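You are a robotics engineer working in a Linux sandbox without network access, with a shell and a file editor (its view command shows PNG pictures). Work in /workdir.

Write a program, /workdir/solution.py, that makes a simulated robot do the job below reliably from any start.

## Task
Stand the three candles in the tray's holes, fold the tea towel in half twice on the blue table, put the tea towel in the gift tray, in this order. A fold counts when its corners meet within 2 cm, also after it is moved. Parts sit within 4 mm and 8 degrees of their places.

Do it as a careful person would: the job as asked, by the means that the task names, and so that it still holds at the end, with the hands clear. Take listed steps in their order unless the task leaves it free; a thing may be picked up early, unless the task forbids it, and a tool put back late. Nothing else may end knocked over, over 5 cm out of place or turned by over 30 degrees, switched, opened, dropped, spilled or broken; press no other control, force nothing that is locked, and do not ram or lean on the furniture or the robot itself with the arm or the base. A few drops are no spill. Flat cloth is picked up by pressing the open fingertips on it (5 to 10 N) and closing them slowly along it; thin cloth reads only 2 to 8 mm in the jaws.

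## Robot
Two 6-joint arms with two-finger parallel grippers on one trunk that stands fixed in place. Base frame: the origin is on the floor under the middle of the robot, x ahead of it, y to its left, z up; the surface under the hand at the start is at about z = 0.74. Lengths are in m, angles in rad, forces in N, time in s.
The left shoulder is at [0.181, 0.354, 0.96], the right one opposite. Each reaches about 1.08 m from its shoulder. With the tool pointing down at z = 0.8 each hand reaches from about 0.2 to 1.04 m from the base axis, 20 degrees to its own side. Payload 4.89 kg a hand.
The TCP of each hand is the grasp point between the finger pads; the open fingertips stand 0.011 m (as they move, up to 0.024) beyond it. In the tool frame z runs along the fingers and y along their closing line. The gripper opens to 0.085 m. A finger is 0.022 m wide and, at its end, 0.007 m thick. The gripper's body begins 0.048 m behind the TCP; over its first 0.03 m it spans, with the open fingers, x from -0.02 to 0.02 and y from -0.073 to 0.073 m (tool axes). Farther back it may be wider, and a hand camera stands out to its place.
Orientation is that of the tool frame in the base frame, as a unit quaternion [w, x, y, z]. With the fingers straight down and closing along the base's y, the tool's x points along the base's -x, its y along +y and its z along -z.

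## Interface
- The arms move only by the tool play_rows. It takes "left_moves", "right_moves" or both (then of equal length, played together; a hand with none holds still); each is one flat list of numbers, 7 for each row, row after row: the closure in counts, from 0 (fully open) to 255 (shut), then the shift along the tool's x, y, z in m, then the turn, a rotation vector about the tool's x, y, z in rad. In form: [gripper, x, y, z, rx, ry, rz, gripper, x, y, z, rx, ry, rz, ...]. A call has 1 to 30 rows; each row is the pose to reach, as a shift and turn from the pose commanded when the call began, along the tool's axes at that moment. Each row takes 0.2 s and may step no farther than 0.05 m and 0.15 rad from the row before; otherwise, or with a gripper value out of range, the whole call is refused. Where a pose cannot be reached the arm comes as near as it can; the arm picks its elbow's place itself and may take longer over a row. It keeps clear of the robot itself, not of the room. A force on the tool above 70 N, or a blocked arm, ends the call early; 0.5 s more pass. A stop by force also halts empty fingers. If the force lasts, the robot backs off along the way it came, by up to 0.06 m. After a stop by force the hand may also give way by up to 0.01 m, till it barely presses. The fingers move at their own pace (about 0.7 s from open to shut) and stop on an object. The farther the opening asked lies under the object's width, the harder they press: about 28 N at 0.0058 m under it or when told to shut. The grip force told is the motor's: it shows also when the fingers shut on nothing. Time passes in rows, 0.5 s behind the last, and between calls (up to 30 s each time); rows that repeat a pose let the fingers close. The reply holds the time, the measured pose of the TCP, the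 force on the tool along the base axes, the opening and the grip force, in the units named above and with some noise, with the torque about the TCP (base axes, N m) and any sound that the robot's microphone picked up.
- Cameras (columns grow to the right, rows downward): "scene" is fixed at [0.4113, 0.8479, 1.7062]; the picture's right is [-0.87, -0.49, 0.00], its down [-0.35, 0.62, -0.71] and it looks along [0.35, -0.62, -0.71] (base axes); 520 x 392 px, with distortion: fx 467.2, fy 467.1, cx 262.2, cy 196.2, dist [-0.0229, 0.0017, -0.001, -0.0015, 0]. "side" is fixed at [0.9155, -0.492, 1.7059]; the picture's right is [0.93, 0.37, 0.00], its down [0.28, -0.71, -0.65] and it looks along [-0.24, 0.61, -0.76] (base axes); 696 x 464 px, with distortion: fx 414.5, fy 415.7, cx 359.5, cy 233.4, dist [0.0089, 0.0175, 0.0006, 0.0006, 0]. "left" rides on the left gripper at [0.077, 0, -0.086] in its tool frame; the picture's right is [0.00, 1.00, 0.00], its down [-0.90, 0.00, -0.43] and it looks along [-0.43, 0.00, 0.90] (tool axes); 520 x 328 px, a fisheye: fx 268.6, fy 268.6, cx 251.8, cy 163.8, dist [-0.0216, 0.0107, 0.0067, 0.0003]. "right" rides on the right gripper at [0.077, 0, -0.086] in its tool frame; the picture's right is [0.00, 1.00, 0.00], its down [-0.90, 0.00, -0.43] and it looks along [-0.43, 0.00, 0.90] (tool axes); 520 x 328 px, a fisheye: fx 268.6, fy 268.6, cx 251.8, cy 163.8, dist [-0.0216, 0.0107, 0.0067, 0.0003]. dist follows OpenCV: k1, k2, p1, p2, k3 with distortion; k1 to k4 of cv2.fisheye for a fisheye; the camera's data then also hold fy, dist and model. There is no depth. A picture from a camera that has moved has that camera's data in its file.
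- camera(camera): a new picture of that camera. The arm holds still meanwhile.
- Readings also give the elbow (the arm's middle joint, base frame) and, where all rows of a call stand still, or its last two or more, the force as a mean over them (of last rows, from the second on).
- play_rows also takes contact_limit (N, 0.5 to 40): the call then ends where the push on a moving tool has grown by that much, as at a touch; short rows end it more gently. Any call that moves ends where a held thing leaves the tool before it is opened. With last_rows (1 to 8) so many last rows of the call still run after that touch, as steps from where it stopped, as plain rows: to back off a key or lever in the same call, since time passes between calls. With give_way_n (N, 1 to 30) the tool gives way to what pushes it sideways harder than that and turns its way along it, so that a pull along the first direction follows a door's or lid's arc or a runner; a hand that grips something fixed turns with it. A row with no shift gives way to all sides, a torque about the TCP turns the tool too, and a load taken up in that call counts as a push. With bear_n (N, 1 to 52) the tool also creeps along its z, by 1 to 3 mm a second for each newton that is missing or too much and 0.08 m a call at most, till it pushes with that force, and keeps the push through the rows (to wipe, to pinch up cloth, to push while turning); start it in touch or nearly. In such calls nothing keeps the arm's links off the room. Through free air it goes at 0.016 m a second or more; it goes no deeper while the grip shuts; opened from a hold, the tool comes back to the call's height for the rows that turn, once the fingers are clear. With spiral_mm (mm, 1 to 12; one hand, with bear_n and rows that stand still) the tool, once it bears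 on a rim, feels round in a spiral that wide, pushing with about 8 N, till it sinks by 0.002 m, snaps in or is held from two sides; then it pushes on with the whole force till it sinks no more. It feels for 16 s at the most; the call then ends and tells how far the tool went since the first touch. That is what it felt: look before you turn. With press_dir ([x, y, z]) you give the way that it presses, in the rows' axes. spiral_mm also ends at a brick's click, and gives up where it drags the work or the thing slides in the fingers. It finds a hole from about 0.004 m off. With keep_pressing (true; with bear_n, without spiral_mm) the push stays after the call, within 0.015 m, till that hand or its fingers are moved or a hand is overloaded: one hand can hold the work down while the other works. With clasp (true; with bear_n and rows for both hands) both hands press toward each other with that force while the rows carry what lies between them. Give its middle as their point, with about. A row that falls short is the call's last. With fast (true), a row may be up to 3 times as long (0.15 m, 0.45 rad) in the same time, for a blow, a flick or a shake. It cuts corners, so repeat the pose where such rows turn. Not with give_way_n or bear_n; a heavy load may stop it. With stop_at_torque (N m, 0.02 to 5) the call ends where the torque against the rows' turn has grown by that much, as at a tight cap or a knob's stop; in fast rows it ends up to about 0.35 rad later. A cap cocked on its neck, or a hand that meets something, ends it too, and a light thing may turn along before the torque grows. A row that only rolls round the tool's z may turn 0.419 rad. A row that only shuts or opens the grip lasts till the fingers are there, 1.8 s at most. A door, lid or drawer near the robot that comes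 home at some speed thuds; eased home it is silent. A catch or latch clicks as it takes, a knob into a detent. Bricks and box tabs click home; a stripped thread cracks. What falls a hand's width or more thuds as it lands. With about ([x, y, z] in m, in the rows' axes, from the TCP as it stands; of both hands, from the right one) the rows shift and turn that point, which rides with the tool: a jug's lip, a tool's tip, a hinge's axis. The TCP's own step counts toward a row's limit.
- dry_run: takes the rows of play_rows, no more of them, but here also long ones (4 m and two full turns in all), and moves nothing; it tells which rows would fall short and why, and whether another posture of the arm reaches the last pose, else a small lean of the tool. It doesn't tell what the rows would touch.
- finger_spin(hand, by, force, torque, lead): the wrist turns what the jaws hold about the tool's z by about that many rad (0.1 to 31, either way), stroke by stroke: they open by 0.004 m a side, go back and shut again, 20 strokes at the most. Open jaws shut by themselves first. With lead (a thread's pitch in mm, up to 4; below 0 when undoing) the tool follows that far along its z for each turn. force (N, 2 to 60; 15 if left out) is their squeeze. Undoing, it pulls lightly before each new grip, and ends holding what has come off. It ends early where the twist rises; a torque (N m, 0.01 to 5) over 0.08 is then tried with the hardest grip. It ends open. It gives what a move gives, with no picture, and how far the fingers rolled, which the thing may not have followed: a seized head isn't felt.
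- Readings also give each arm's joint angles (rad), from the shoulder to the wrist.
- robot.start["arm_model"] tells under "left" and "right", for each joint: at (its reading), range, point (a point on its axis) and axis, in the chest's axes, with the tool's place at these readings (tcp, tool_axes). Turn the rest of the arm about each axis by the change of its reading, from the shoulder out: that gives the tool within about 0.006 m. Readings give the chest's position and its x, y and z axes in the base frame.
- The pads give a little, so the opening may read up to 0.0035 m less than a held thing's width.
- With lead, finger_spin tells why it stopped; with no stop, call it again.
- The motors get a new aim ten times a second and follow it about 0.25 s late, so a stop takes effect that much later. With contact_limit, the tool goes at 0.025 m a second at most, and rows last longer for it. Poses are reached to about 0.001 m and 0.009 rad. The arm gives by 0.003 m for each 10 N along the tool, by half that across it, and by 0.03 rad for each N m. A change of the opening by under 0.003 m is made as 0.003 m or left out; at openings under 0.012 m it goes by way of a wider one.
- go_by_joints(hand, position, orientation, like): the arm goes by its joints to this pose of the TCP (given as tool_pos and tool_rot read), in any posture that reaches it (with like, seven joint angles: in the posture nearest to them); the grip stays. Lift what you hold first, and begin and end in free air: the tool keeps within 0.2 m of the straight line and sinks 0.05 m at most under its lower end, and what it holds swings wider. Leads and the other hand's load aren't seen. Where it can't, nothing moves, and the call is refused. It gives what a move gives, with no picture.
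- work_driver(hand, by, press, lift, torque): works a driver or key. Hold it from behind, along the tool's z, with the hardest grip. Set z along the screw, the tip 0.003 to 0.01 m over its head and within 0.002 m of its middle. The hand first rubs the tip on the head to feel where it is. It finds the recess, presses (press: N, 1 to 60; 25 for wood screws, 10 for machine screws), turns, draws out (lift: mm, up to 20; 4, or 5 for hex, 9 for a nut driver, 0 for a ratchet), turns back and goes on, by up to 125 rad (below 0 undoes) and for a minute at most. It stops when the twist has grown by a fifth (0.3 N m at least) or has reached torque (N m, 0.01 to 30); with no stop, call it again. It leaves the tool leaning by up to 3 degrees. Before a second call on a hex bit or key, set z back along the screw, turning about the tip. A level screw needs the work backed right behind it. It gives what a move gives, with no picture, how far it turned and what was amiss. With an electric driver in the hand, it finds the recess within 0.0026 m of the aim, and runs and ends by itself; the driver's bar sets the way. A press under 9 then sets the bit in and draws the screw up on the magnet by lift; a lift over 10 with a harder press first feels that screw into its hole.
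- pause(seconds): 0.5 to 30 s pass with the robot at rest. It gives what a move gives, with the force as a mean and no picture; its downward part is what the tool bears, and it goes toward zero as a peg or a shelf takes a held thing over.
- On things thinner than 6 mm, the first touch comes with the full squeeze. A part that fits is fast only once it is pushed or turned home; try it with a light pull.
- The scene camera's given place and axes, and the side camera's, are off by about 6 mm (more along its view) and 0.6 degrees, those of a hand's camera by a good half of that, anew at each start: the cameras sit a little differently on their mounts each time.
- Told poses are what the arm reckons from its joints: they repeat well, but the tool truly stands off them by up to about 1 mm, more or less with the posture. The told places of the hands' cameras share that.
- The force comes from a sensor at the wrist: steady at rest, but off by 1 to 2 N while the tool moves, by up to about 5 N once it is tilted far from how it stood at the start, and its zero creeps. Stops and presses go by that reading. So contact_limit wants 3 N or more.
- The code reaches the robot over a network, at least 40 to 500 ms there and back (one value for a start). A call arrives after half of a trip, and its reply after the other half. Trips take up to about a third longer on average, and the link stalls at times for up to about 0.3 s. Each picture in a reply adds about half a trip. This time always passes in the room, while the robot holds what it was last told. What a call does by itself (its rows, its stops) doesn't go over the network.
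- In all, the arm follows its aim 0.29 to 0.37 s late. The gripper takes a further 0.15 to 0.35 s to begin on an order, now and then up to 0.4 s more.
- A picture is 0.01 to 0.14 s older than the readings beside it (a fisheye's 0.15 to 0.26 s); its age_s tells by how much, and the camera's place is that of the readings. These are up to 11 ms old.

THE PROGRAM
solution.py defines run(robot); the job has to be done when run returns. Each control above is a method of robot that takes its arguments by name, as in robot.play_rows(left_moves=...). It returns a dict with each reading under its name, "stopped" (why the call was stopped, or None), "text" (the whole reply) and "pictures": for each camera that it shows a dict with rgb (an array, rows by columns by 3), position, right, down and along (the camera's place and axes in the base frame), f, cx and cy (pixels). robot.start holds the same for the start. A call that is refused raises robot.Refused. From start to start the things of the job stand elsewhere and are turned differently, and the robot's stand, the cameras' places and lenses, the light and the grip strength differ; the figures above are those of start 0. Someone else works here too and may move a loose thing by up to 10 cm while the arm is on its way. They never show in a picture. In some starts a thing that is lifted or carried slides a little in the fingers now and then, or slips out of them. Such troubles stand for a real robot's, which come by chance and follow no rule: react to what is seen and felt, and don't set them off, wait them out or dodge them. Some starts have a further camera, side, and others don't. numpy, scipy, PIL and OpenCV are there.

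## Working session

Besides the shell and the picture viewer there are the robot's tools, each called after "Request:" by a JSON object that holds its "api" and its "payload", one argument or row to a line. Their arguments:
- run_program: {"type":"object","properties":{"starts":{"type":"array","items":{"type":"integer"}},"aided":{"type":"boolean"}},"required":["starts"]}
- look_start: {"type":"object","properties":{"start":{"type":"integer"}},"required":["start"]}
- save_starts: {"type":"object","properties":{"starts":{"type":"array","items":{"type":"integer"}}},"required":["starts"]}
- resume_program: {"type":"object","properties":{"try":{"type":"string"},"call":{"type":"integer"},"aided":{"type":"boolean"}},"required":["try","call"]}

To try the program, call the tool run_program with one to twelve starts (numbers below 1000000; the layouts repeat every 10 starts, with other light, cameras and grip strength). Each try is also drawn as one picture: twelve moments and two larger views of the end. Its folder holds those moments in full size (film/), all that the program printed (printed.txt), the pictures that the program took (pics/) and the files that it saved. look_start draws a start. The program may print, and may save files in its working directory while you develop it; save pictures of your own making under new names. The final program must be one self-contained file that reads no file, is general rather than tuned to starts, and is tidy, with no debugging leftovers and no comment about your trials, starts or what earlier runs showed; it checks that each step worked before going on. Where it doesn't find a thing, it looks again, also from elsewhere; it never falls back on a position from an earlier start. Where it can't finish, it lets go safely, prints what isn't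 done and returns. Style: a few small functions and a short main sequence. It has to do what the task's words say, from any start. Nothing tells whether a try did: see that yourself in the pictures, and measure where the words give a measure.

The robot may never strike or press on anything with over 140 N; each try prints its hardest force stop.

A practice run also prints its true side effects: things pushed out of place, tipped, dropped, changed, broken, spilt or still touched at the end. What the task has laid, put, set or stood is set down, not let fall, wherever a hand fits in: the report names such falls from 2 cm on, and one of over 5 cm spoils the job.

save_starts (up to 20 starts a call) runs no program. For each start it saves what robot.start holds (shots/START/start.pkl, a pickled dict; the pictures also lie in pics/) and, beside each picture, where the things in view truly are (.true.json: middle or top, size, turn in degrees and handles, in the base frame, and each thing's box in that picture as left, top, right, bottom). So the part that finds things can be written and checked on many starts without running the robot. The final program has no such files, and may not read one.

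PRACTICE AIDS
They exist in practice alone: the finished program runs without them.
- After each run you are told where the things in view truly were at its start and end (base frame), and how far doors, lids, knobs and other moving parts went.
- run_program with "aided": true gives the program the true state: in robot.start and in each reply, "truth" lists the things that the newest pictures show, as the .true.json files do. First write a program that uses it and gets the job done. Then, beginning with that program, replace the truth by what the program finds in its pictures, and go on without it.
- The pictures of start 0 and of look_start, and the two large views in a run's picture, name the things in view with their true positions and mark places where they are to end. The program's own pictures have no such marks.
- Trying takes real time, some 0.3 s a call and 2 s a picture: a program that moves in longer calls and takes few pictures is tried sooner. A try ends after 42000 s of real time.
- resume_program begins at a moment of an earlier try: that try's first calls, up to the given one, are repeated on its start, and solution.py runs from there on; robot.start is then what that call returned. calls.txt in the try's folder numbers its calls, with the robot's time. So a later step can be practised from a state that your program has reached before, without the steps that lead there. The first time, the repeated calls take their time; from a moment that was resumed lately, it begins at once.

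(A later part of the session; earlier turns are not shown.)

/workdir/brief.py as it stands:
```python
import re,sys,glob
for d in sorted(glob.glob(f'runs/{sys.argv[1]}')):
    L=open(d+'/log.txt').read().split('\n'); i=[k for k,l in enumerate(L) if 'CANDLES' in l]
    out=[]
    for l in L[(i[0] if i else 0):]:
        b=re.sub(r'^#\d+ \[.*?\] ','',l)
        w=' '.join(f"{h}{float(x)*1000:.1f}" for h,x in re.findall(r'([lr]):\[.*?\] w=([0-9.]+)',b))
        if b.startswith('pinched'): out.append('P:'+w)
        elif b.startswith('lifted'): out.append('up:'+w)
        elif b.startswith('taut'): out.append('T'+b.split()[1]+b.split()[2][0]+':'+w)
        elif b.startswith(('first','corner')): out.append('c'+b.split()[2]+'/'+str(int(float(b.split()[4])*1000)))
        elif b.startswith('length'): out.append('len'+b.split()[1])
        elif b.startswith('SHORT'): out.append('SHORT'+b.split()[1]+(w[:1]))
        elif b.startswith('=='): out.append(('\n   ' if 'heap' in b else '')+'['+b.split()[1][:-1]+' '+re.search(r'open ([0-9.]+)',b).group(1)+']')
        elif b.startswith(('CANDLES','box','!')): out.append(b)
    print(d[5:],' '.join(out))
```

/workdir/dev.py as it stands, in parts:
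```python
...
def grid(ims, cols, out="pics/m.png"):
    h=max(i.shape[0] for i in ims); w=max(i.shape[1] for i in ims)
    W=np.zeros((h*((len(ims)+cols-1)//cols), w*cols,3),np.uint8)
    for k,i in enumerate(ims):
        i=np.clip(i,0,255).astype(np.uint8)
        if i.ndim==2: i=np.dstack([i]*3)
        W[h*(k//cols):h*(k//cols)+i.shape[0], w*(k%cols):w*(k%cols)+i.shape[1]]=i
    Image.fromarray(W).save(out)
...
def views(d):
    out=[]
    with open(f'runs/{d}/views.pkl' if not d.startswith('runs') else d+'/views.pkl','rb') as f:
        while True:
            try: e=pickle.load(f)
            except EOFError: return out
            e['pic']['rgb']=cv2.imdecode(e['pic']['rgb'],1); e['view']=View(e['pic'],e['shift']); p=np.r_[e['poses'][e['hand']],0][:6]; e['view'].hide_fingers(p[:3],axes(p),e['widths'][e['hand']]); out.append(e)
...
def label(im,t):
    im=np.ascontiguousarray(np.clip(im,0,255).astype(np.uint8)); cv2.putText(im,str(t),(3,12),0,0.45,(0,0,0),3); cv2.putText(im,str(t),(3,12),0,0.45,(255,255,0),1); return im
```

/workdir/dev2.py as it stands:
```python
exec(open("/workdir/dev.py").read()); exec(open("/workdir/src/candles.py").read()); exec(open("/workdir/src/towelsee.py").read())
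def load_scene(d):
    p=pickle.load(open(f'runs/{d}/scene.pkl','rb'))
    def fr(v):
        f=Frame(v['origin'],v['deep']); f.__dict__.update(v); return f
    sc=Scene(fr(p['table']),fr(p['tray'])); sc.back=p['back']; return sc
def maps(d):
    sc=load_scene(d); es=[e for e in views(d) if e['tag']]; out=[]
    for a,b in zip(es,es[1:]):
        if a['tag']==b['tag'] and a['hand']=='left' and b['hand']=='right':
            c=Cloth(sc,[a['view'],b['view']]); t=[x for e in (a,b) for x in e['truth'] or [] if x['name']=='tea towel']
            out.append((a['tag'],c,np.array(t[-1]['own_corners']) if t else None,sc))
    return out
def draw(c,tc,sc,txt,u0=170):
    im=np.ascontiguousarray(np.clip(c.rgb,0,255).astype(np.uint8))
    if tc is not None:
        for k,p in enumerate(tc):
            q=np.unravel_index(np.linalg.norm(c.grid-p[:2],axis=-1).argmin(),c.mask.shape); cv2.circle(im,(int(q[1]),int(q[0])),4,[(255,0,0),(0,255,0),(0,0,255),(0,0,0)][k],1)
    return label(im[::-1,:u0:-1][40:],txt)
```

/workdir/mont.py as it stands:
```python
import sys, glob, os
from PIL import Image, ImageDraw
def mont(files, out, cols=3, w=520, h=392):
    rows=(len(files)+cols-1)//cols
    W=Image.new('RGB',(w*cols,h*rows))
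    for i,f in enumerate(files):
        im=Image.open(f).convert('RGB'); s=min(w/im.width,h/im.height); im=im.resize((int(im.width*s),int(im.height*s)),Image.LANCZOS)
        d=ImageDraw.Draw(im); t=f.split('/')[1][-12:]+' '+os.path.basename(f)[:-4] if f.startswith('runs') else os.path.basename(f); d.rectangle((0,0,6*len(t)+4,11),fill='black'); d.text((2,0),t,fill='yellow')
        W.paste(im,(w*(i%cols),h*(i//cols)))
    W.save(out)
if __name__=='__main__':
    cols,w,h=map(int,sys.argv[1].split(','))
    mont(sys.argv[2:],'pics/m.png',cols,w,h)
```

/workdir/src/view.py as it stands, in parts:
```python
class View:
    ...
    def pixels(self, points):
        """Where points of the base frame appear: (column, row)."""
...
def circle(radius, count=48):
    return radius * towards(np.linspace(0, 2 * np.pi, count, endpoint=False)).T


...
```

```bash
cd /workdir; python3 brief.py '009_*' | cut -c1-420; cat > t3.py <<'E'
exec(open('dev2.py').read())
tag=sys.argv[2].split(',')
ims=[]
for d in sorted(glob.glob('runs/'+sys.argv[1])):
    d=d[5:]
    if not os.path.exists(f'runs/{d}/scene.pkl'): continue
    n=0
    for e in views(d):
        if e['tag'] in tag and n<int(sys.argv[3]):
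            n+=1
            im=np.ascontiguousarray(e['pic']['rgb'])
            t=[x for x in e['truth'] or [] if x['name']=='tea towel']
            if t:
                for k,p in enumerate(t[0]['own_corners']):
                    q=e['view'].pixels(np.array(p)); cv2.circle(im,(int(q[0]),int(q[1])),4,[(255,0,0),(0,255,0),(0,0,255),(0,0,0)][k],1)
            ims.append(label(im[:300,60:460],f"{d} {e['tag']} {n}"))
grid(ims,int(sys.argv[4]))
E
python3 t3.py '009_start4[0-9]' trail 2 5
```

```text
009_start40 CANDLES True 
   [heap 0.23] c0.59/87 P:l2.7 up:l2.7 [trail 0.44] c0.98/4 len0.483 P:l1.7 up:l1.4 SHORT0.007l [trail 0.34] c0.81/5 len0.623 P:r3.1 up:l0.0 r2.4 T0.600F:l0.0 r2.4 [diagonal 0.33] c0.00/32 P:r2.7 up:l0.0 r2.7 T0.501F:l0.0 r2.7 [hung 0.12] [flat 0.29] 
   [heap 0.29] c0.48/88 P:l4.8 up:l2.7 [trail 0.25] c0.00/10 len0.366 P:l0.0 up:l0.0 [trail 0.26] c0.00/7 len0.358 P:l2.4 up:l2.0 [trail 0.39] c0.98/1 len0.554 P:r2.7 up:l2.0 r2.7 T0.559T:l3.1 r2.7 [diagonal 0.54] c0.00/21 P:r6.8 SHORT0.473l SHORT0.360r up:l2.0 r0.7 T0.499F:l2.0 r0.7 [hung 0.53] [flat 0.31]
009_start41 CANDLES True 
   [heap 0.25] c0.67/4 P:r13.2 up:r13.2 [trail 0.48] c0.79/1 len0.491 SHORT0.060r SHORT0.478r P:r3.2 up:r3.2 [trail 0.24] c0.00/658 len0.854 SHORT0.616l P:l0.0 SHORT0.162l SHORT0.424r up:l0.0 r3.2 T0.599F:l0.0 r3.2 SHORT0.063l [diagonal 0.26] c0.00/16 SHORT0.494l P:l0.0 SHORT0.336l SHORT0.447r up:l0.0 r3.2 T0.500F:l0.0 r3.2 [hung 0.26] SHORT0.438l SHORT0.390r SHORT0.070l SHORT0.070r [flat 0.18] 
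   [heap 0.18] c0.70/111 P:r2.9 up:r2.4 [trail 0.37] c0.00/1 len0.466 SHORT0.060r SHORT0.454r P:r3.2 up:r2.9 [trail 0.2] c0.00/742 len0.851 SHORT0.614l P:l0.0 SHORT0.160l SHORT0.387r up:l0.0 r2.9 T0.600F:l0.0 r2.9 SHORT0.064l [diagonal 0.21] c0.00/17 SHORT0.481l P:l0.0 SHORT0.352l SHORT0.447r up:l0.0 r2.9 T0.499F:l0.0 r2.9 [hung 0.22] SHORT0.441l SHORT0.390r SHORT0.060l SHORT0.061r [flat 0.17]
009_start42 CANDLES False 
   [heap 0.23] c0.61/17 P:l9.4 up:l2.7 [trail 0.32] c0.89/35 len0.453 P:l5.1 up:l4.3 [trail 0.39] c0.00/35 len0.451 P:l0.0 up:l0.0 [trail 0.4] c0.00/39 len0.455 P:r3.5 up:l40.2 r2.7 T0.598F:l40.2 r2.7 SHORT0.059r SHORT0.438r [diagonal 0.29] c0.00/66 SHORT0.098r P:r3.1 up:l40.2 r3.1 T0.499F:l40.2 r3.1 [hung 0.1] SHORT0.060l SHORT0.060r SHORT0.578r SHORT0.550l [flat 0.39] SHORT0.495l 
   [heap 0.39]
009_start43 CANDLES True 
   [heap 0.27] c0.69/2 P:l2.0 up:l2.0 [trail 0.37] c0.00/23 len0.486 P:l2.3 up:l2.3 [trail 0.29] c0.00/35 len0.412 P:l3.2 up:l2.0 [trail 0.32] c0.00/45 len0.422 P:r4.0 up:l40.0 r4.0 T0.600F:l40.0 r4.0 SHORT0.068r SHORT0.426r [diagonal 0.23] c0.00/67 SHORT0.191r P:r2.9 up:l40.0 r2.3 T0.500F:l40.0 r2.3 [hung 0.11] SHORT0.057l SHORT0.059r SHORT0.637r SHORT0.544l [flat 0.25] SHORT0.455l 
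   [heap 0.25] c0.00/696 SHORT0.315l P:l0.0 SHORT0.624r up:l0.0 [trail 0.25] c0.00/36 len0.637 P:r6.8 up:l0.0 r6.8 T0.599F:l0.0 r6.8 SHORT0.067r SHORT0.427r [diagonal 0.14] c0.00/37 SHORT0.142r P:r1.2 up:l0.0 r0.0 T0.500F:l0.0 r0.0 [hung 0.15] SHORT0.058l SHORT0.060r SHORT0.636r SHORT0.544l [flat 0.15]
009_start44 CANDLES True 
   [heap 0.22] c0.67/13 P:l2.7 up:l2.7 [trail 0.34] c0.00/5 len0.511 SHORT0.030l SHORT0.515l P:l1.7 up:l1.4 SHORT0.525r [trail 0.31] c0.00/6 len0.415 SHORT0.019l SHORT0.420l P:l2.7 up:l2.4 [trail 0.35] c0.00/60 len0.419 SHORT0.019l SHORT0.471l P:r3.1 SHORT0.423l SHORT0.439r up:l40.8 r2.7 T0.478F:l40.8 r2.7 SHORT0.060r SHORT0.415r [diagonal 0.32] c0.00/336 SHORT0.263r P:r0.0 up:l40.5 r0.0 T0.499F:l40.8 r0.0 [hung 0.32
   [heap 0.32] c0.00/732 SHORT0.277l P:l0.0 up:l0.0 [trail 0.32] c0.00/54 len0.740 P:r0.0 up:l0.0 r0.0 T0.600F:l0.0 r0.0 SHORT0.061r SHORT0.415r [diagonal 0.33] c0.00/296 SHORT0.265r P:r0.0 up:l0.0 r0.0 T0.500F:l0.0 r0.0 [hung 0.33] SHORT0.059l SHORT0.061r SHORT0.607r SHORT0.536l [flat 0.33]
009_start45 CANDLES True 
   [heap 0.23] c0.76/46 P:l4.0 up:l3.6 [trail 0.5] c0.00/47 len0.511 P:l8.8 up:l2.8 [trail 0.37] c0.86/3 len0.480 P:l3.2 up:l2.8 [trail 0.38] c0.99/4 len0.530 P:r2.4 up:l40.0 r2.0 T0.599F:l40.0 r2.0 [diagonal 0.34] c0.00/12 P:r4.4 up:l40.0 r3.2 T0.499F:l40.0 r3.6 [hung 0.16] [flat 0.43] 
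   [heap 0.43] c0.49/31 P:l1.2 up:l1.2 SHORT0.088l [trail 0.33] c0.00/9 len0.524 P:l4.4 up:l4.0 [trail 0.32] c0.00/11 len0.503 SHORT0.010l P:l3.2 up:l2.8 [trail 0.34] c0.93/2 len0.507 P:r2.8 up:l40.0 r2.4 T0.600F:l40.0 r2.4 [diagonal 0.34] c0.00/124 P:r2.4 up:l40.0 r2.4 T0.500F:l40.0 r2.4 [hung 0.11] [flat 0.3]
009_start46 CANDLES True 
   [heap 0.24] c0.43/67 P:l3.6 up:l3.2 [trail 0.34] c0.00/47 len0.486 P:l2.8 up:l2.8 [trail 0.38] c0.00/5 len0.467 P:l4.1 up:l3.6 [trail 0.3] c0.72/49 len0.430 P:r3.6 up:l40.0 r3.6 T0.600F:l40.0 r3.6 [diagonal 0.26] c0.65/3 P:r1.5 up:l40.0 r0.0 T0.500F:l40.0 r0.0 [hung 0.27] [flat 0.27] 
   [heap 0.27] c0.56/2 P:l4.1 up:l3.6 [trail 0.49] c0.83/0 len0.473 P:l2.8 up:l2.8 [trail 0.32] c0.00/69 len0.456 P:l2.4 up:l2.4 [trail 0.42] c0.00/48 len0.410 P:r1.5 up:l40.5 r1.5 T0.600F:l40.5 r1.5 [diagonal 0.31] c0.00/55 P:r0.4 up:l40.5 r0.0 T0.500F:l40.5 r0.0 [hung 0.3] [flat 0.3]
009_start47 CANDLES True 
   [heap 0.23] c0.67/49 P:l2.7 up:l1.9 [trail 0.47] c0.99/3 len0.525 P:l1.1 SHORT0.526l up:l0.8 [trail 0.48] c0.75/4 len0.524 P:l3.0 up:l1.9 [trail 0.38] c0.96/2 len0.521 P:r4.6 up:l39.9 r2.7 T0.601F:l39.9 r2.7 SHORT0.067r SHORT0.420r [diagonal 0.33] c0.00/130 SHORT0.101r P:r1.9 up:l39.9 r1.9 T0.499F:l39.9 r1.9 [hung 0.11] SHORT0.061l SHORT0.062r SHORT0.582r SHORT0.546l [flat 0.31] SHORT0.282l 
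   [heap 0.31] c0.00/670 SHORT0.301l P:l0.0 SHORT0.573r SHORT0.709l up:l0.0 [trail 0.31] c0.00/135 len0.753 P:r3.4 up:l0.0 r3.4 T0.600F:l0.0 r3.4 SHORT0.068r SHORT0.420r [diagonal 0.19] c0.00/108 SHORT0.099r P:r2.7 up:l0.0 r2.3 T0.500F:l0.0 r2.3 [hung 0.11] SHORT0.060l SHORT0.060r SHORT0.582r SHORT0.547l [flat 0.25]
009_start48 CANDLES True 
   [heap 0.23] c0.78/11 P:l4.5 up:l2.5 [trail 0.34] c0.96/3 len0.534 P:l1.7 SHORT0.176l up:l0.0 [trail 0.25] c0.00/25 len0.647 P:r5.9 up:l0.0 r3.9 T0.600F:l0.0 r3.9 SHORT0.063r SHORT0.424r [diagonal 0.34] c0.00/176 SHORT0.171r P:r3.1 up:l0.0 r3.1 T0.501F:l0.0 r3.1 [hung 0.1] SHORT0.061l SHORT0.065r SHORT0.651r SHORT0.537l [flat 0.27] SHORT0.339l 
   [heap 0.27] c0.00/606 SHORT0.265l P:l0.0 SHORT0.763l up:l0.0 [trail 0.27] c0.81/8 len0.647 P:r3.1 up:l0.0 r1.7 T0.600F:l0.0 r1.7 SHORT0.062r SHORT0.426r [diagonal 0.21] c0.00/66 SHORT0.174r P:r1.7 up:l0.0 r0.0 T0.500F:l0.0 r0.0 [hung 0.21] SHORT0.061l SHORT0.059r SHORT0.650r SHORT0.536l [flat 0.21]
009_start49 CANDLES True 
   [heap 0.27] c0.87/4 P:l2.1 up:l2.1 [trail 0.5] c0.00/8 len0.541 P:l2.7 up:l2.7 [trail 0.48] c0.00/65 len0.484 P:l2.1 up:l2.1 [trail 0.35] c0.00/55 len0.466 P:r2.4 up:l39.9 r2.4 T0.599F:l39.9 r2.4 SHORT0.061r SHORT0.426r [diagonal 0.39] c0.00/128 SHORT0.183r P:r3.6 up:l39.9 r2.7 T0.500F:l39.9 r2.7 [hung 0.11] SHORT0.058l SHORT0.064r SHORT0.627r SHORT0.544l [flat 0.24] SHORT0.478l 
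   [heap 0.24]
```

View /workdir/pics/m.png

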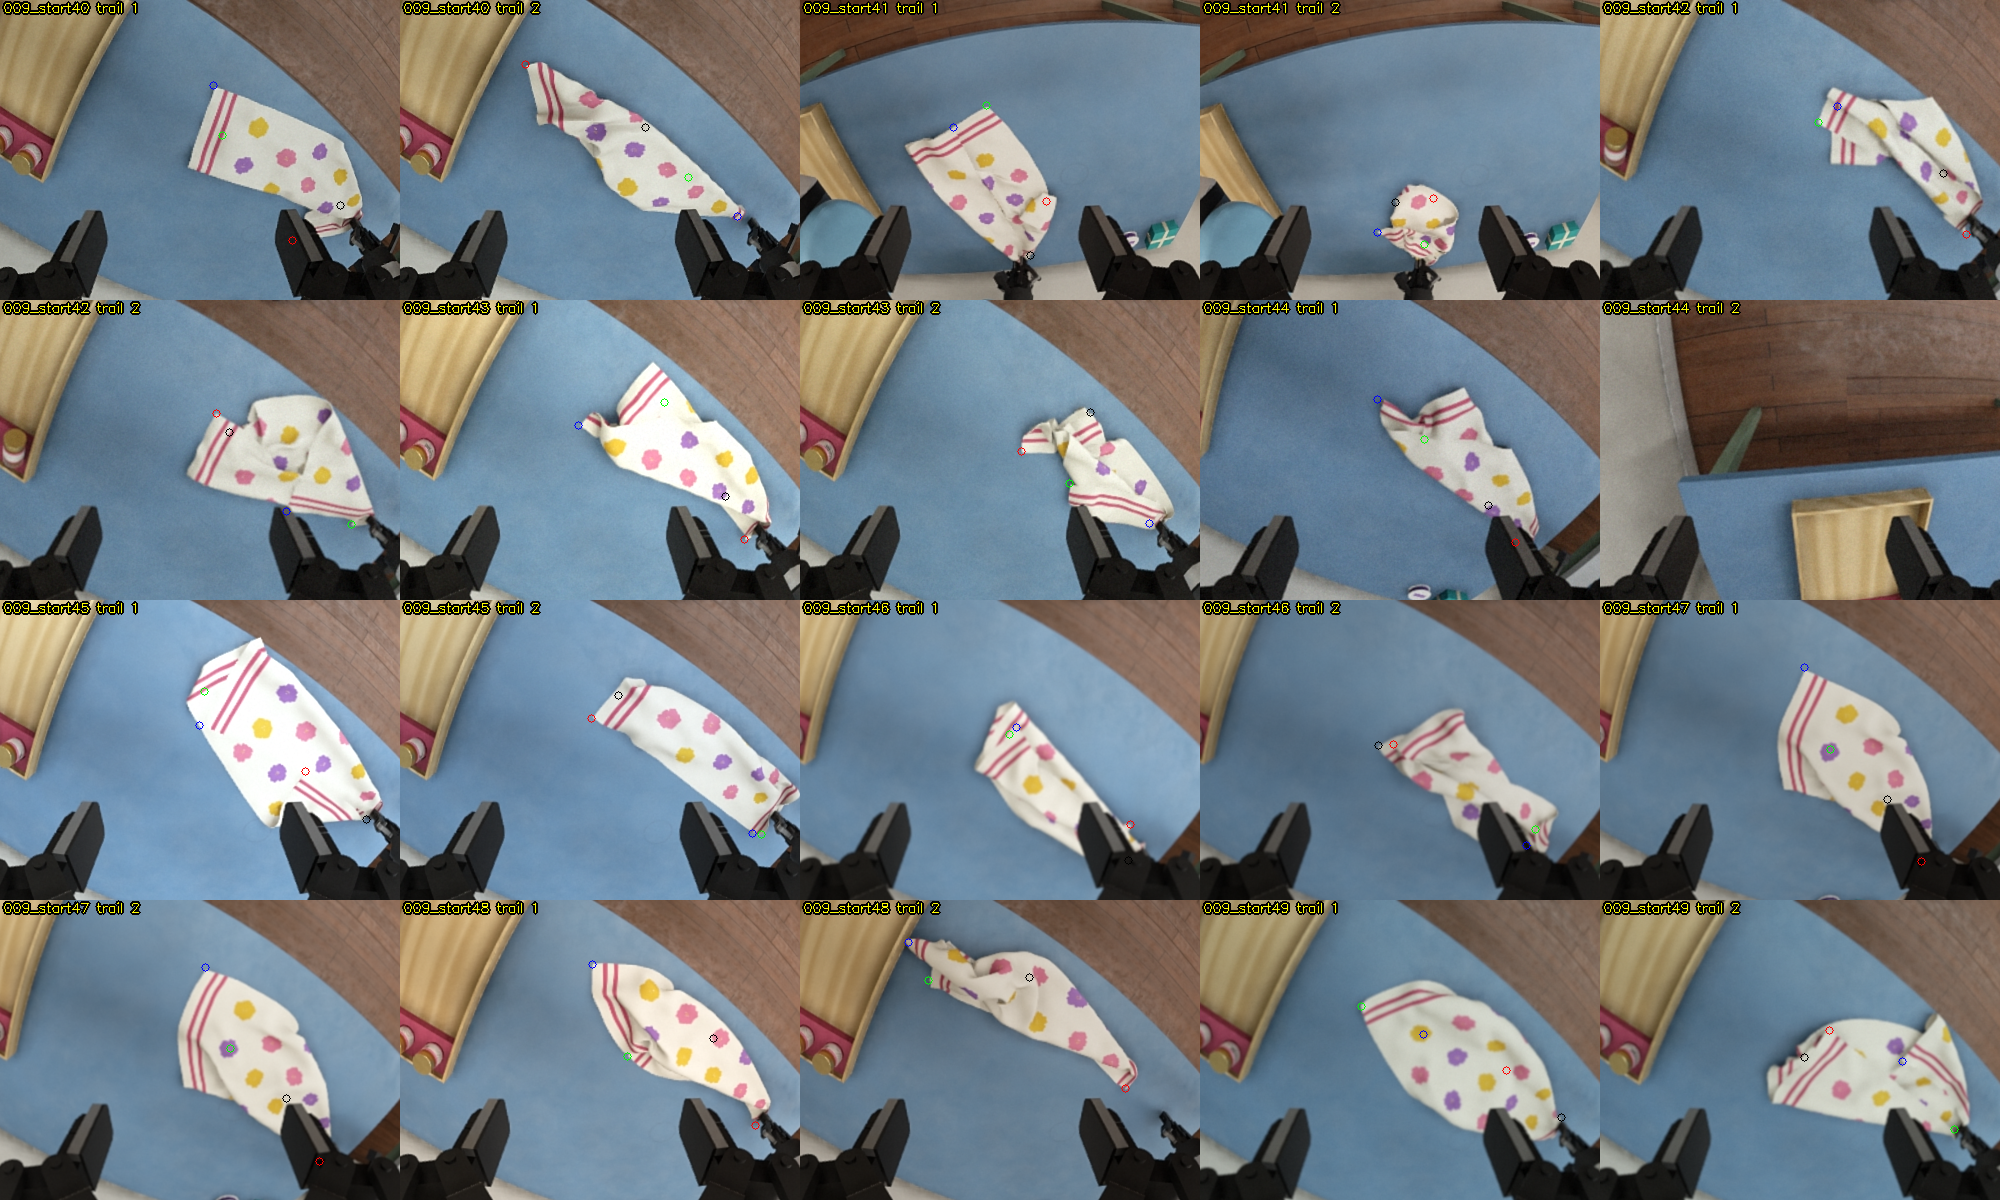

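```bash
cd /workdir; cat > t4.py <<'E'
exec(open('dev2.py').read())
ims=[]
for d in sorted(glob.glob('runs/008_*')):
    d=d[5:]
    if not os.path.exists(f'runs/{d}/scene.pkl'): continue
    try: ms=maps(d)
    except Exception as ex: print(d,ex); continue
    print(d,[(t,round(c.area/.175,2)) for t,c,_,_ in ms])
    for t,c,tc,sc in ms:
        if t!='heap' and c.area>0.085: ims.append(draw(c,tc,sc,f"{d} {t} {c.area/.175:.2f}"))
print(len(ims)); grid(ims[:16],4)
E
python3 t4.py; which gcc cc g++ clang; python3 -c "import numba" ; python3 -c "import mujoco"
```

```text
008_start30 [('heap', 0.24), ('trailed', 0.27), ('diagonal', 0.24), ('flat', 0.22)]
008_start31 [('heap', 0.27), ('trailed', 0.28), ('diagonal', 0.21), ('flat', 0.21)]
008_start32 [('heap', 0.24), ('trailed', 1.14), ('diagonal', 0.31), ('flat', 0.26), ('fold1', 0.26), ('fold2', 0.16)]
008_start33 [('heap', 0.26), ('trailed', 0.91), ('diagonal', 0.34), ('flat', 0.49), ('fold1', 0.26), ('fold2', 0.18)]
008_start34 [('heap', 0.23), ('trailed', 0.4), ('diagonal', 0.54), ('flat', 0.41), ('fold1', 0.41), ('fold2', 0.23)]
008_start35 [('heap', 0.23), ('trailed', 0.87), ('diagonal', 0.51), ('flat', 0.33), ('fold1', 0.33), ('fold2', 0.17)]
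008_start36 [('heap', 0.24), ('trailed', 0.92), ('diagonal', 0.31), ('flat', 0.79), ('fold1', 0.29), ('fold2', 0.16)]
008_start37 [('heap', 0.39), ('trailed', 1.15), ('diagonal', 0.39), ('flat', 0.3)]
008_start38 [('heap', 0.24), ('trailed', 0.86), ('diagonal', 0.34), ('flat', 0.34)]
008_start39 [('heap', 0.26), ('trailed', 1.25), ('diagonal', 0.43), ('flat', 0.44), ('fold1', 0.38), ('fold2', 0.39)]
11which: no gcc in (/usr/local/sbin:/usr/local/bin:/usr/sbin:/usr/bin:/sbin:/bin)
which: no cc in (/usr/local/sbin:/usr/local/bin:/usr/sbin:/usr/bin:/sbin:/bin)
which: no g++ in (/usr/local/sbin:/usr/local/bin:/usr/sbin:/usr/bin:/sbin:/bin)
which: no clang in (/usr/local/sbin:/usr/local/bin:/usr/sbin:/usr/bin:/sbin:/bin)
Traceback (most recent call last):
  File "<string>", line 1, in <module>
    import numba
ModuleNotFoundError: No module named 'numba'
```

View /workdir/pics/m.png

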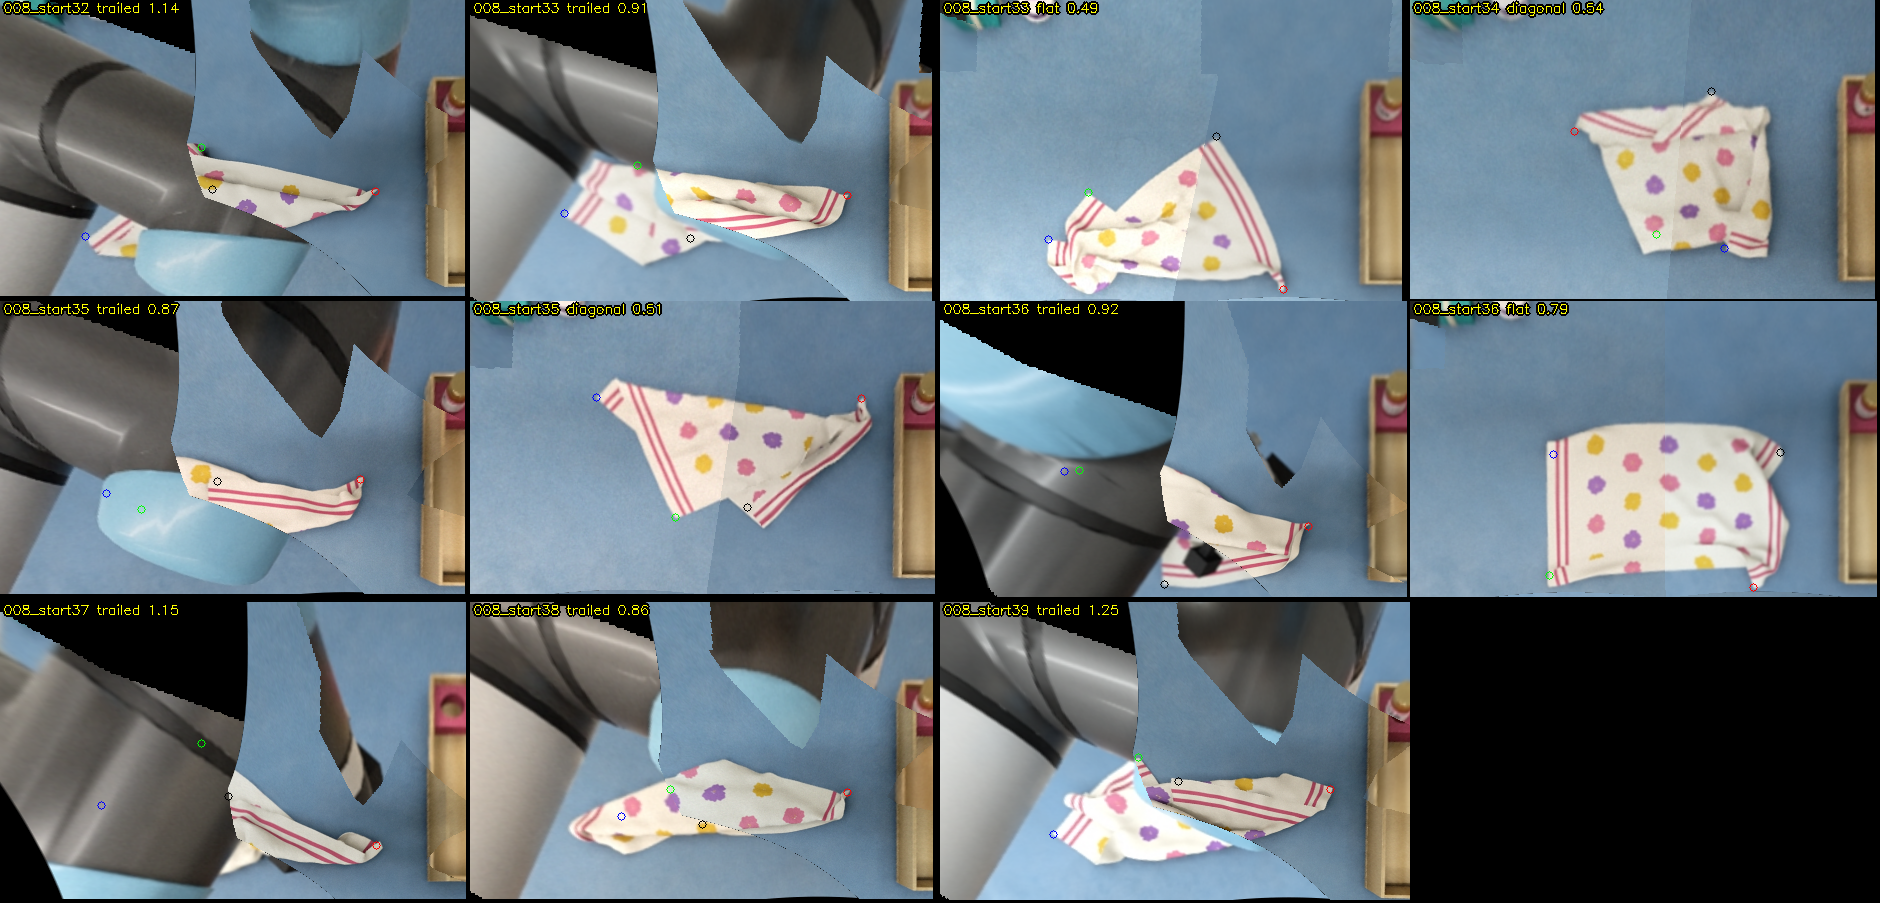

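```bash
cd /workdir; for s in 44 47 48 41; do echo "== $s"; grep -n -B3 -m2 SHORT runs/009_start$s/log.txt | cut -c1-330; done
```

```text
== 44
35-#92 [745s clk 172.0] == trail: [[-23, 3, 0], [-7, -405, 0], [-13, -515, 0], [-6, -183, 0]] open 0.34 top 0.773
36-#92 [746s clk 172.0] corner like 0.00 err 0.005
37-#92 [746s clk 172.0] length 0.511
38:#94 [793s clk 176.5] SHORT 0.030  l:[ 0.974  0.556  0.798  0.11   0.006 -0.004] w=0.0401 F=[ 0.7  0.1 -0.9]
39:#96 [804s clk 180.7] SHORT 0.515  l:[ 0.972  0.556  0.828  0.11   0.012 -0.003] w=0.0401 F=[ 0.2 -0.5 -0.3]
== 47
29-#73 [558s clk 130.3] corner like 0.99 err 0.003
30-#73 [558s clk 130.3] length 0.525
31-#80 [675s clk 152.1] pinched 0.04 l:[ 0.75   0.002  0.765 -0.54   0.007 -0.004] w=0.0011 F=[ 0.2 -0.1  5.9]
32:#82 [691s clk 154.2] SHORT 0.526 stopped in row 3 (left hand): the held thing left the tool; the commanded pose is now the measured one l:[ 0.75  -0.002  0.864 -0.549  0.009 -0.002] w=0.0008 F=[-0.2 -0.1 -0.3]
--
46-#106 [1156s clk 225.4] lifted l:[ 0.608  0.32   1.072 -0.182 -0.001  0.006] w=0.0399 F=[-0.1  0.2 -0.1] r:[ 0.608 -0.18   1.069  0.411 -0.002  0.   ] w=0.0027 F=[-0.7 -0.4  0.1]
47-#107 [1180s clk 228.2] taut 0.601 False l:[ 0.608  0.371  1.072 -0.18  -0.002  0.004] w=0.0399 F=[-0.1 -0.1  0.3] r:[ 0.608 -0.23   1.069  0.409 -0.004 -0.001] w=0.0027 F=[-0.8  0.1 -0.3]
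48-#108 [1220s clk 232.0] laid l:[ 0.974  0.34   0.767 -0.092  0.046 -0.002] w=0.0399 F=[-0.1  0.3  0. ] r:[ 0.973 -0.201  0.772  0.233  0.097  0.001] w=0.0027 F=[-2.5 -0.4  5.1]
49:#110 [1254s clk 235.4] SHORT 0.067  r:[ 0.984 -0.202  0.771  0.235  0.099  0.004] w=0.0399 F=[-0.5 -0.5  1.2]
== 48
37-#97 [784s clk 190.4] corner like 0.96 err 0.003
38-#97 [784s clk 190.4] length 0.534
39-#104 [898s clk 213.2] pinched 0.04 l:[ 0.726  0.023  0.766 -0.538  0.006  0.002] w=0.0017 F=[-0.2  0.8  6. ]
40:#106 [930s clk 217.3] SHORT 0.176 stopped in row 11 (left hand): the held thing left the tool; the commanded pose is now the measured one l:[ 0.734 -0.018  1.228 -0.571  0.268 -0.001] w=0.0000 F=[ 0.8  0.8 -0.4]
--
48-#114 [1061s clk 239.9] lifted l:[ 0.605  0.476  1.072  0.102  0.006 -0.002] w=0.0000 F=[ 0.6  0.4 -0.5] r:[ 0.604 -0.024  1.07   0.624 -0.002  0.001] w=0.0039 F=[ 0.  -0.2 -1. ]
49-#115 [1086s clk 242.8] taut 0.600 False l:[ 0.605  0.526  1.072  0.102  0.002 -0.002] w=0.0000 F=[ 0.4 -0.3 -0.2] r:[ 0.604 -0.074  1.07   0.624  0.001  0.002] w=0.0039 F=[-0.1  0.  -0.9]
50-#116 [1123s clk 246.7] laid l:[ 0.967  0.494  0.766  0.086 -0.006  0.002] w=0.0000 F=[ 0.5  0.  -0.1] r:[ 0.963 -0.048  0.772  0.395  0.299 -0.   ] w=0.0039 F=[-1.8  0.3  2.8]
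51:#118 [1158s clk 250.6] SHORT 0.063  r:[ 0.982 -0.049  0.771  0.395  0.299 -0.   ] w=0.0400 F=[-0.4  0.5 -1.1]
== 41
23-#54 [487s clk 120.2] == trail: [[81, -234, 2], [-12, -491, 0], [-79, -459, 2], [32, 2, 3]] open 0.48 top 0.785
24-#54 [487s clk 120.2] corner like 0.79 err 0.001
25-#54 [487s clk 120.2] length 0.491
26:#56 [506s clk 123.1] SHORT 0.060  r:[ 0.981 -0.733  0.772 -0.321  0.203  0.002] w=0.0400 F=[ 0.1  0.  -0.1]
27:#58 [537s clk 128.5] SHORT 0.478  r:[ 0.979 -0.732  0.82  -0.323  0.207 -0.001] w=0.0400 F=[-0.2 -0.4  0.2]
```

```bash
cd /workdir; sed -n 1,200p runs/009_start42/log.txt | grep -B30 CANDLES | cut -c1-250; python3 mont.py 3,520,392 runs/009_start44/film/0[4-9]*.png
```

```text
#3 [10s clk 1.9] variant {'drag': 0.08, 'sweep': 0.035, 'open2': 0.045, 'press2': 0.003} table [ 0.58   -0.0275] 0.000 candles [array([0.7753, 0.4029]), array([0.9076, 0.2014]), array([0.6664, 0.259 ])]
#5 [21s clk 5.5] holes [(array([ 0.958 , -0.4388]), np.float32(0.7563947)), (array([ 0.9581, -0.3658]), np.float32(0.88454175)), (array([ 0.9583, -0.2925]), np.float32(0.6599133))]
#12 [53s clk 20.4] grasp [0.6636 0.2567 0.799  0.8424 0.05   0.    ] r:[0.663 0.257 0.8   0.841 0.049 0.002] w=0.0437 F=[ 0.3 -0.   0.4]
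#13 [70s clk 26.4] carried to [ 0.958  -0.4388] top 0.850 r:[ 0.958 -0.438  0.847 -0.018  0.046 -0.006] w=0.0433 F=[ 0.3 -0.2 -1.2]
#15 [80s clk 29.4] lowered stopped in row 1 (right hand): the force r:[ 0.958 -0.439  0.81  -0.018  0.048 -0.004] w=0.0433 F=[-0.1  0.3  0.6]
#20 [92s clk 33.5] holes [(array([ 0.9713, -0.4467]), np.float32(0.13002856)), (array([ 0.9587, -0.3647]), np.float32(0.8518438)), (array([ 0.9588, -0.2908]), np.float32(0.67103696))]
#25 [111s clk 42.1] grasp [ 0.9099  0.2022  0.799  -0.2509  0.      0.    ] l:[ 0.91   0.202  0.799 -0.253  0.004 -0.003] w=0.0441 F=[-0.6  0.3  0.1]
#26 [123s clk 44.8] carried to [0.74  0.165] top 0.762 l:[ 0.74   0.166  0.818 -0.362  0.     0.   ] w=0.0441 F=[-0.9  0.  -1.4]
#27 [133s clk 46.7] lowered stopped in row 1 (left hand): the force  l:[ 0.741  0.166  0.799 -0.362  0.     0.   ] w=0.0441 F=[-1.2  1.   0.6]
#36 [183s clk 61.9] grasp [0.7389 0.1651 0.799  0.7113 0.05   0.    ] r:[0.739 0.165 0.799 0.709 0.048 0.003] w=0.0437 F=[ 0.3 -0.1  0.3]
#37 [205s clk 67.0] carried to [ 0.9587 -0.3647] top 0.850 r:[ 0.96  -0.364  0.842  0.06   0.05  -0.003] w=0.0437 F=[ 0.   0.2 -1.1]
#39 [217s clk 69.8] lowered stopped in row 1 (right hand): the force r:[ 0.959 -0.364  0.81   0.062  0.046  0.005] w=0.0437 F=[-0.5 -0.3  1. ]
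#44 [234s clk 74.6] holes [(array([ 0.9707, -0.4477]), np.float32(0.11891112)), (array([ 0.9575, -0.3666]), np.float32(0.12096373)), (array([ 0.9586, -0.2921]), np.float32(0.6619484))]
#49 [255s clk 82.7] grasp [ 0.7753  0.4042  0.799  -0.0221  0.      0.    ] l:[ 0.776  0.404  0.799 -0.022 -0.     0.004] w=0.0441 F=[-0.7  0.7  0.2]
#50 [265s clk 85.1] carried to [0.66  0.245] top 0.762 l:[ 0.659  0.244  0.819 -0.287 -0.006 -0.003] w=0.0441 F=[-0.4  0.7 -1.4]
#51 [273s clk 87.1] lowered stopped in row 1 (left hand): the force  l:[ 0.66   0.244  0.799 -0.285 -0.006 -0.003] w=0.0441 F=[-1.  -0.1 -0.2]
#60 [307s clk 102.3] grasp [0.6579 0.2425 0.799  0.8366 0.05   0.    ] r:[0.658 0.243 0.798 0.839 0.056 0.003] w=0.0437 F=[0.4 0.1 0.6]
#62 [329s clk 110.4] carried to [ 0.9586 -0.2921] top 0.850 r:[ 0.959 -0.292  0.848  0.14   0.056 -0.002] w=0.0433 F=[-1.9  0.5  5.8]
#64 [336s clk 112.0] lowered stopped in row 1 (right hand): the force r:[ 0.959 -0.293  0.846  0.142  0.062 -0.004] w=0.0429 F=[ 0.2  0.1 -0.9]
#66 [346s clk 113.7] lowered stopped in row 1 (right hand): the force r:[ 0.96  -0.292  0.845  0.142  0.056 -0.002] w=0.0429 F=[-0.2  0.7 -0.5]
#68 [410s clk 131.4] spiral the right tool went since the first touch: [-0.0019, -0.0051, -0.0027] r:[ 0.957 -0.297  0.842  0.176  0.062 -0.005] w=0.0429 F=[-1.2  0.3  6.3]
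#78 [446s clk 141.5] CANDLES False
```

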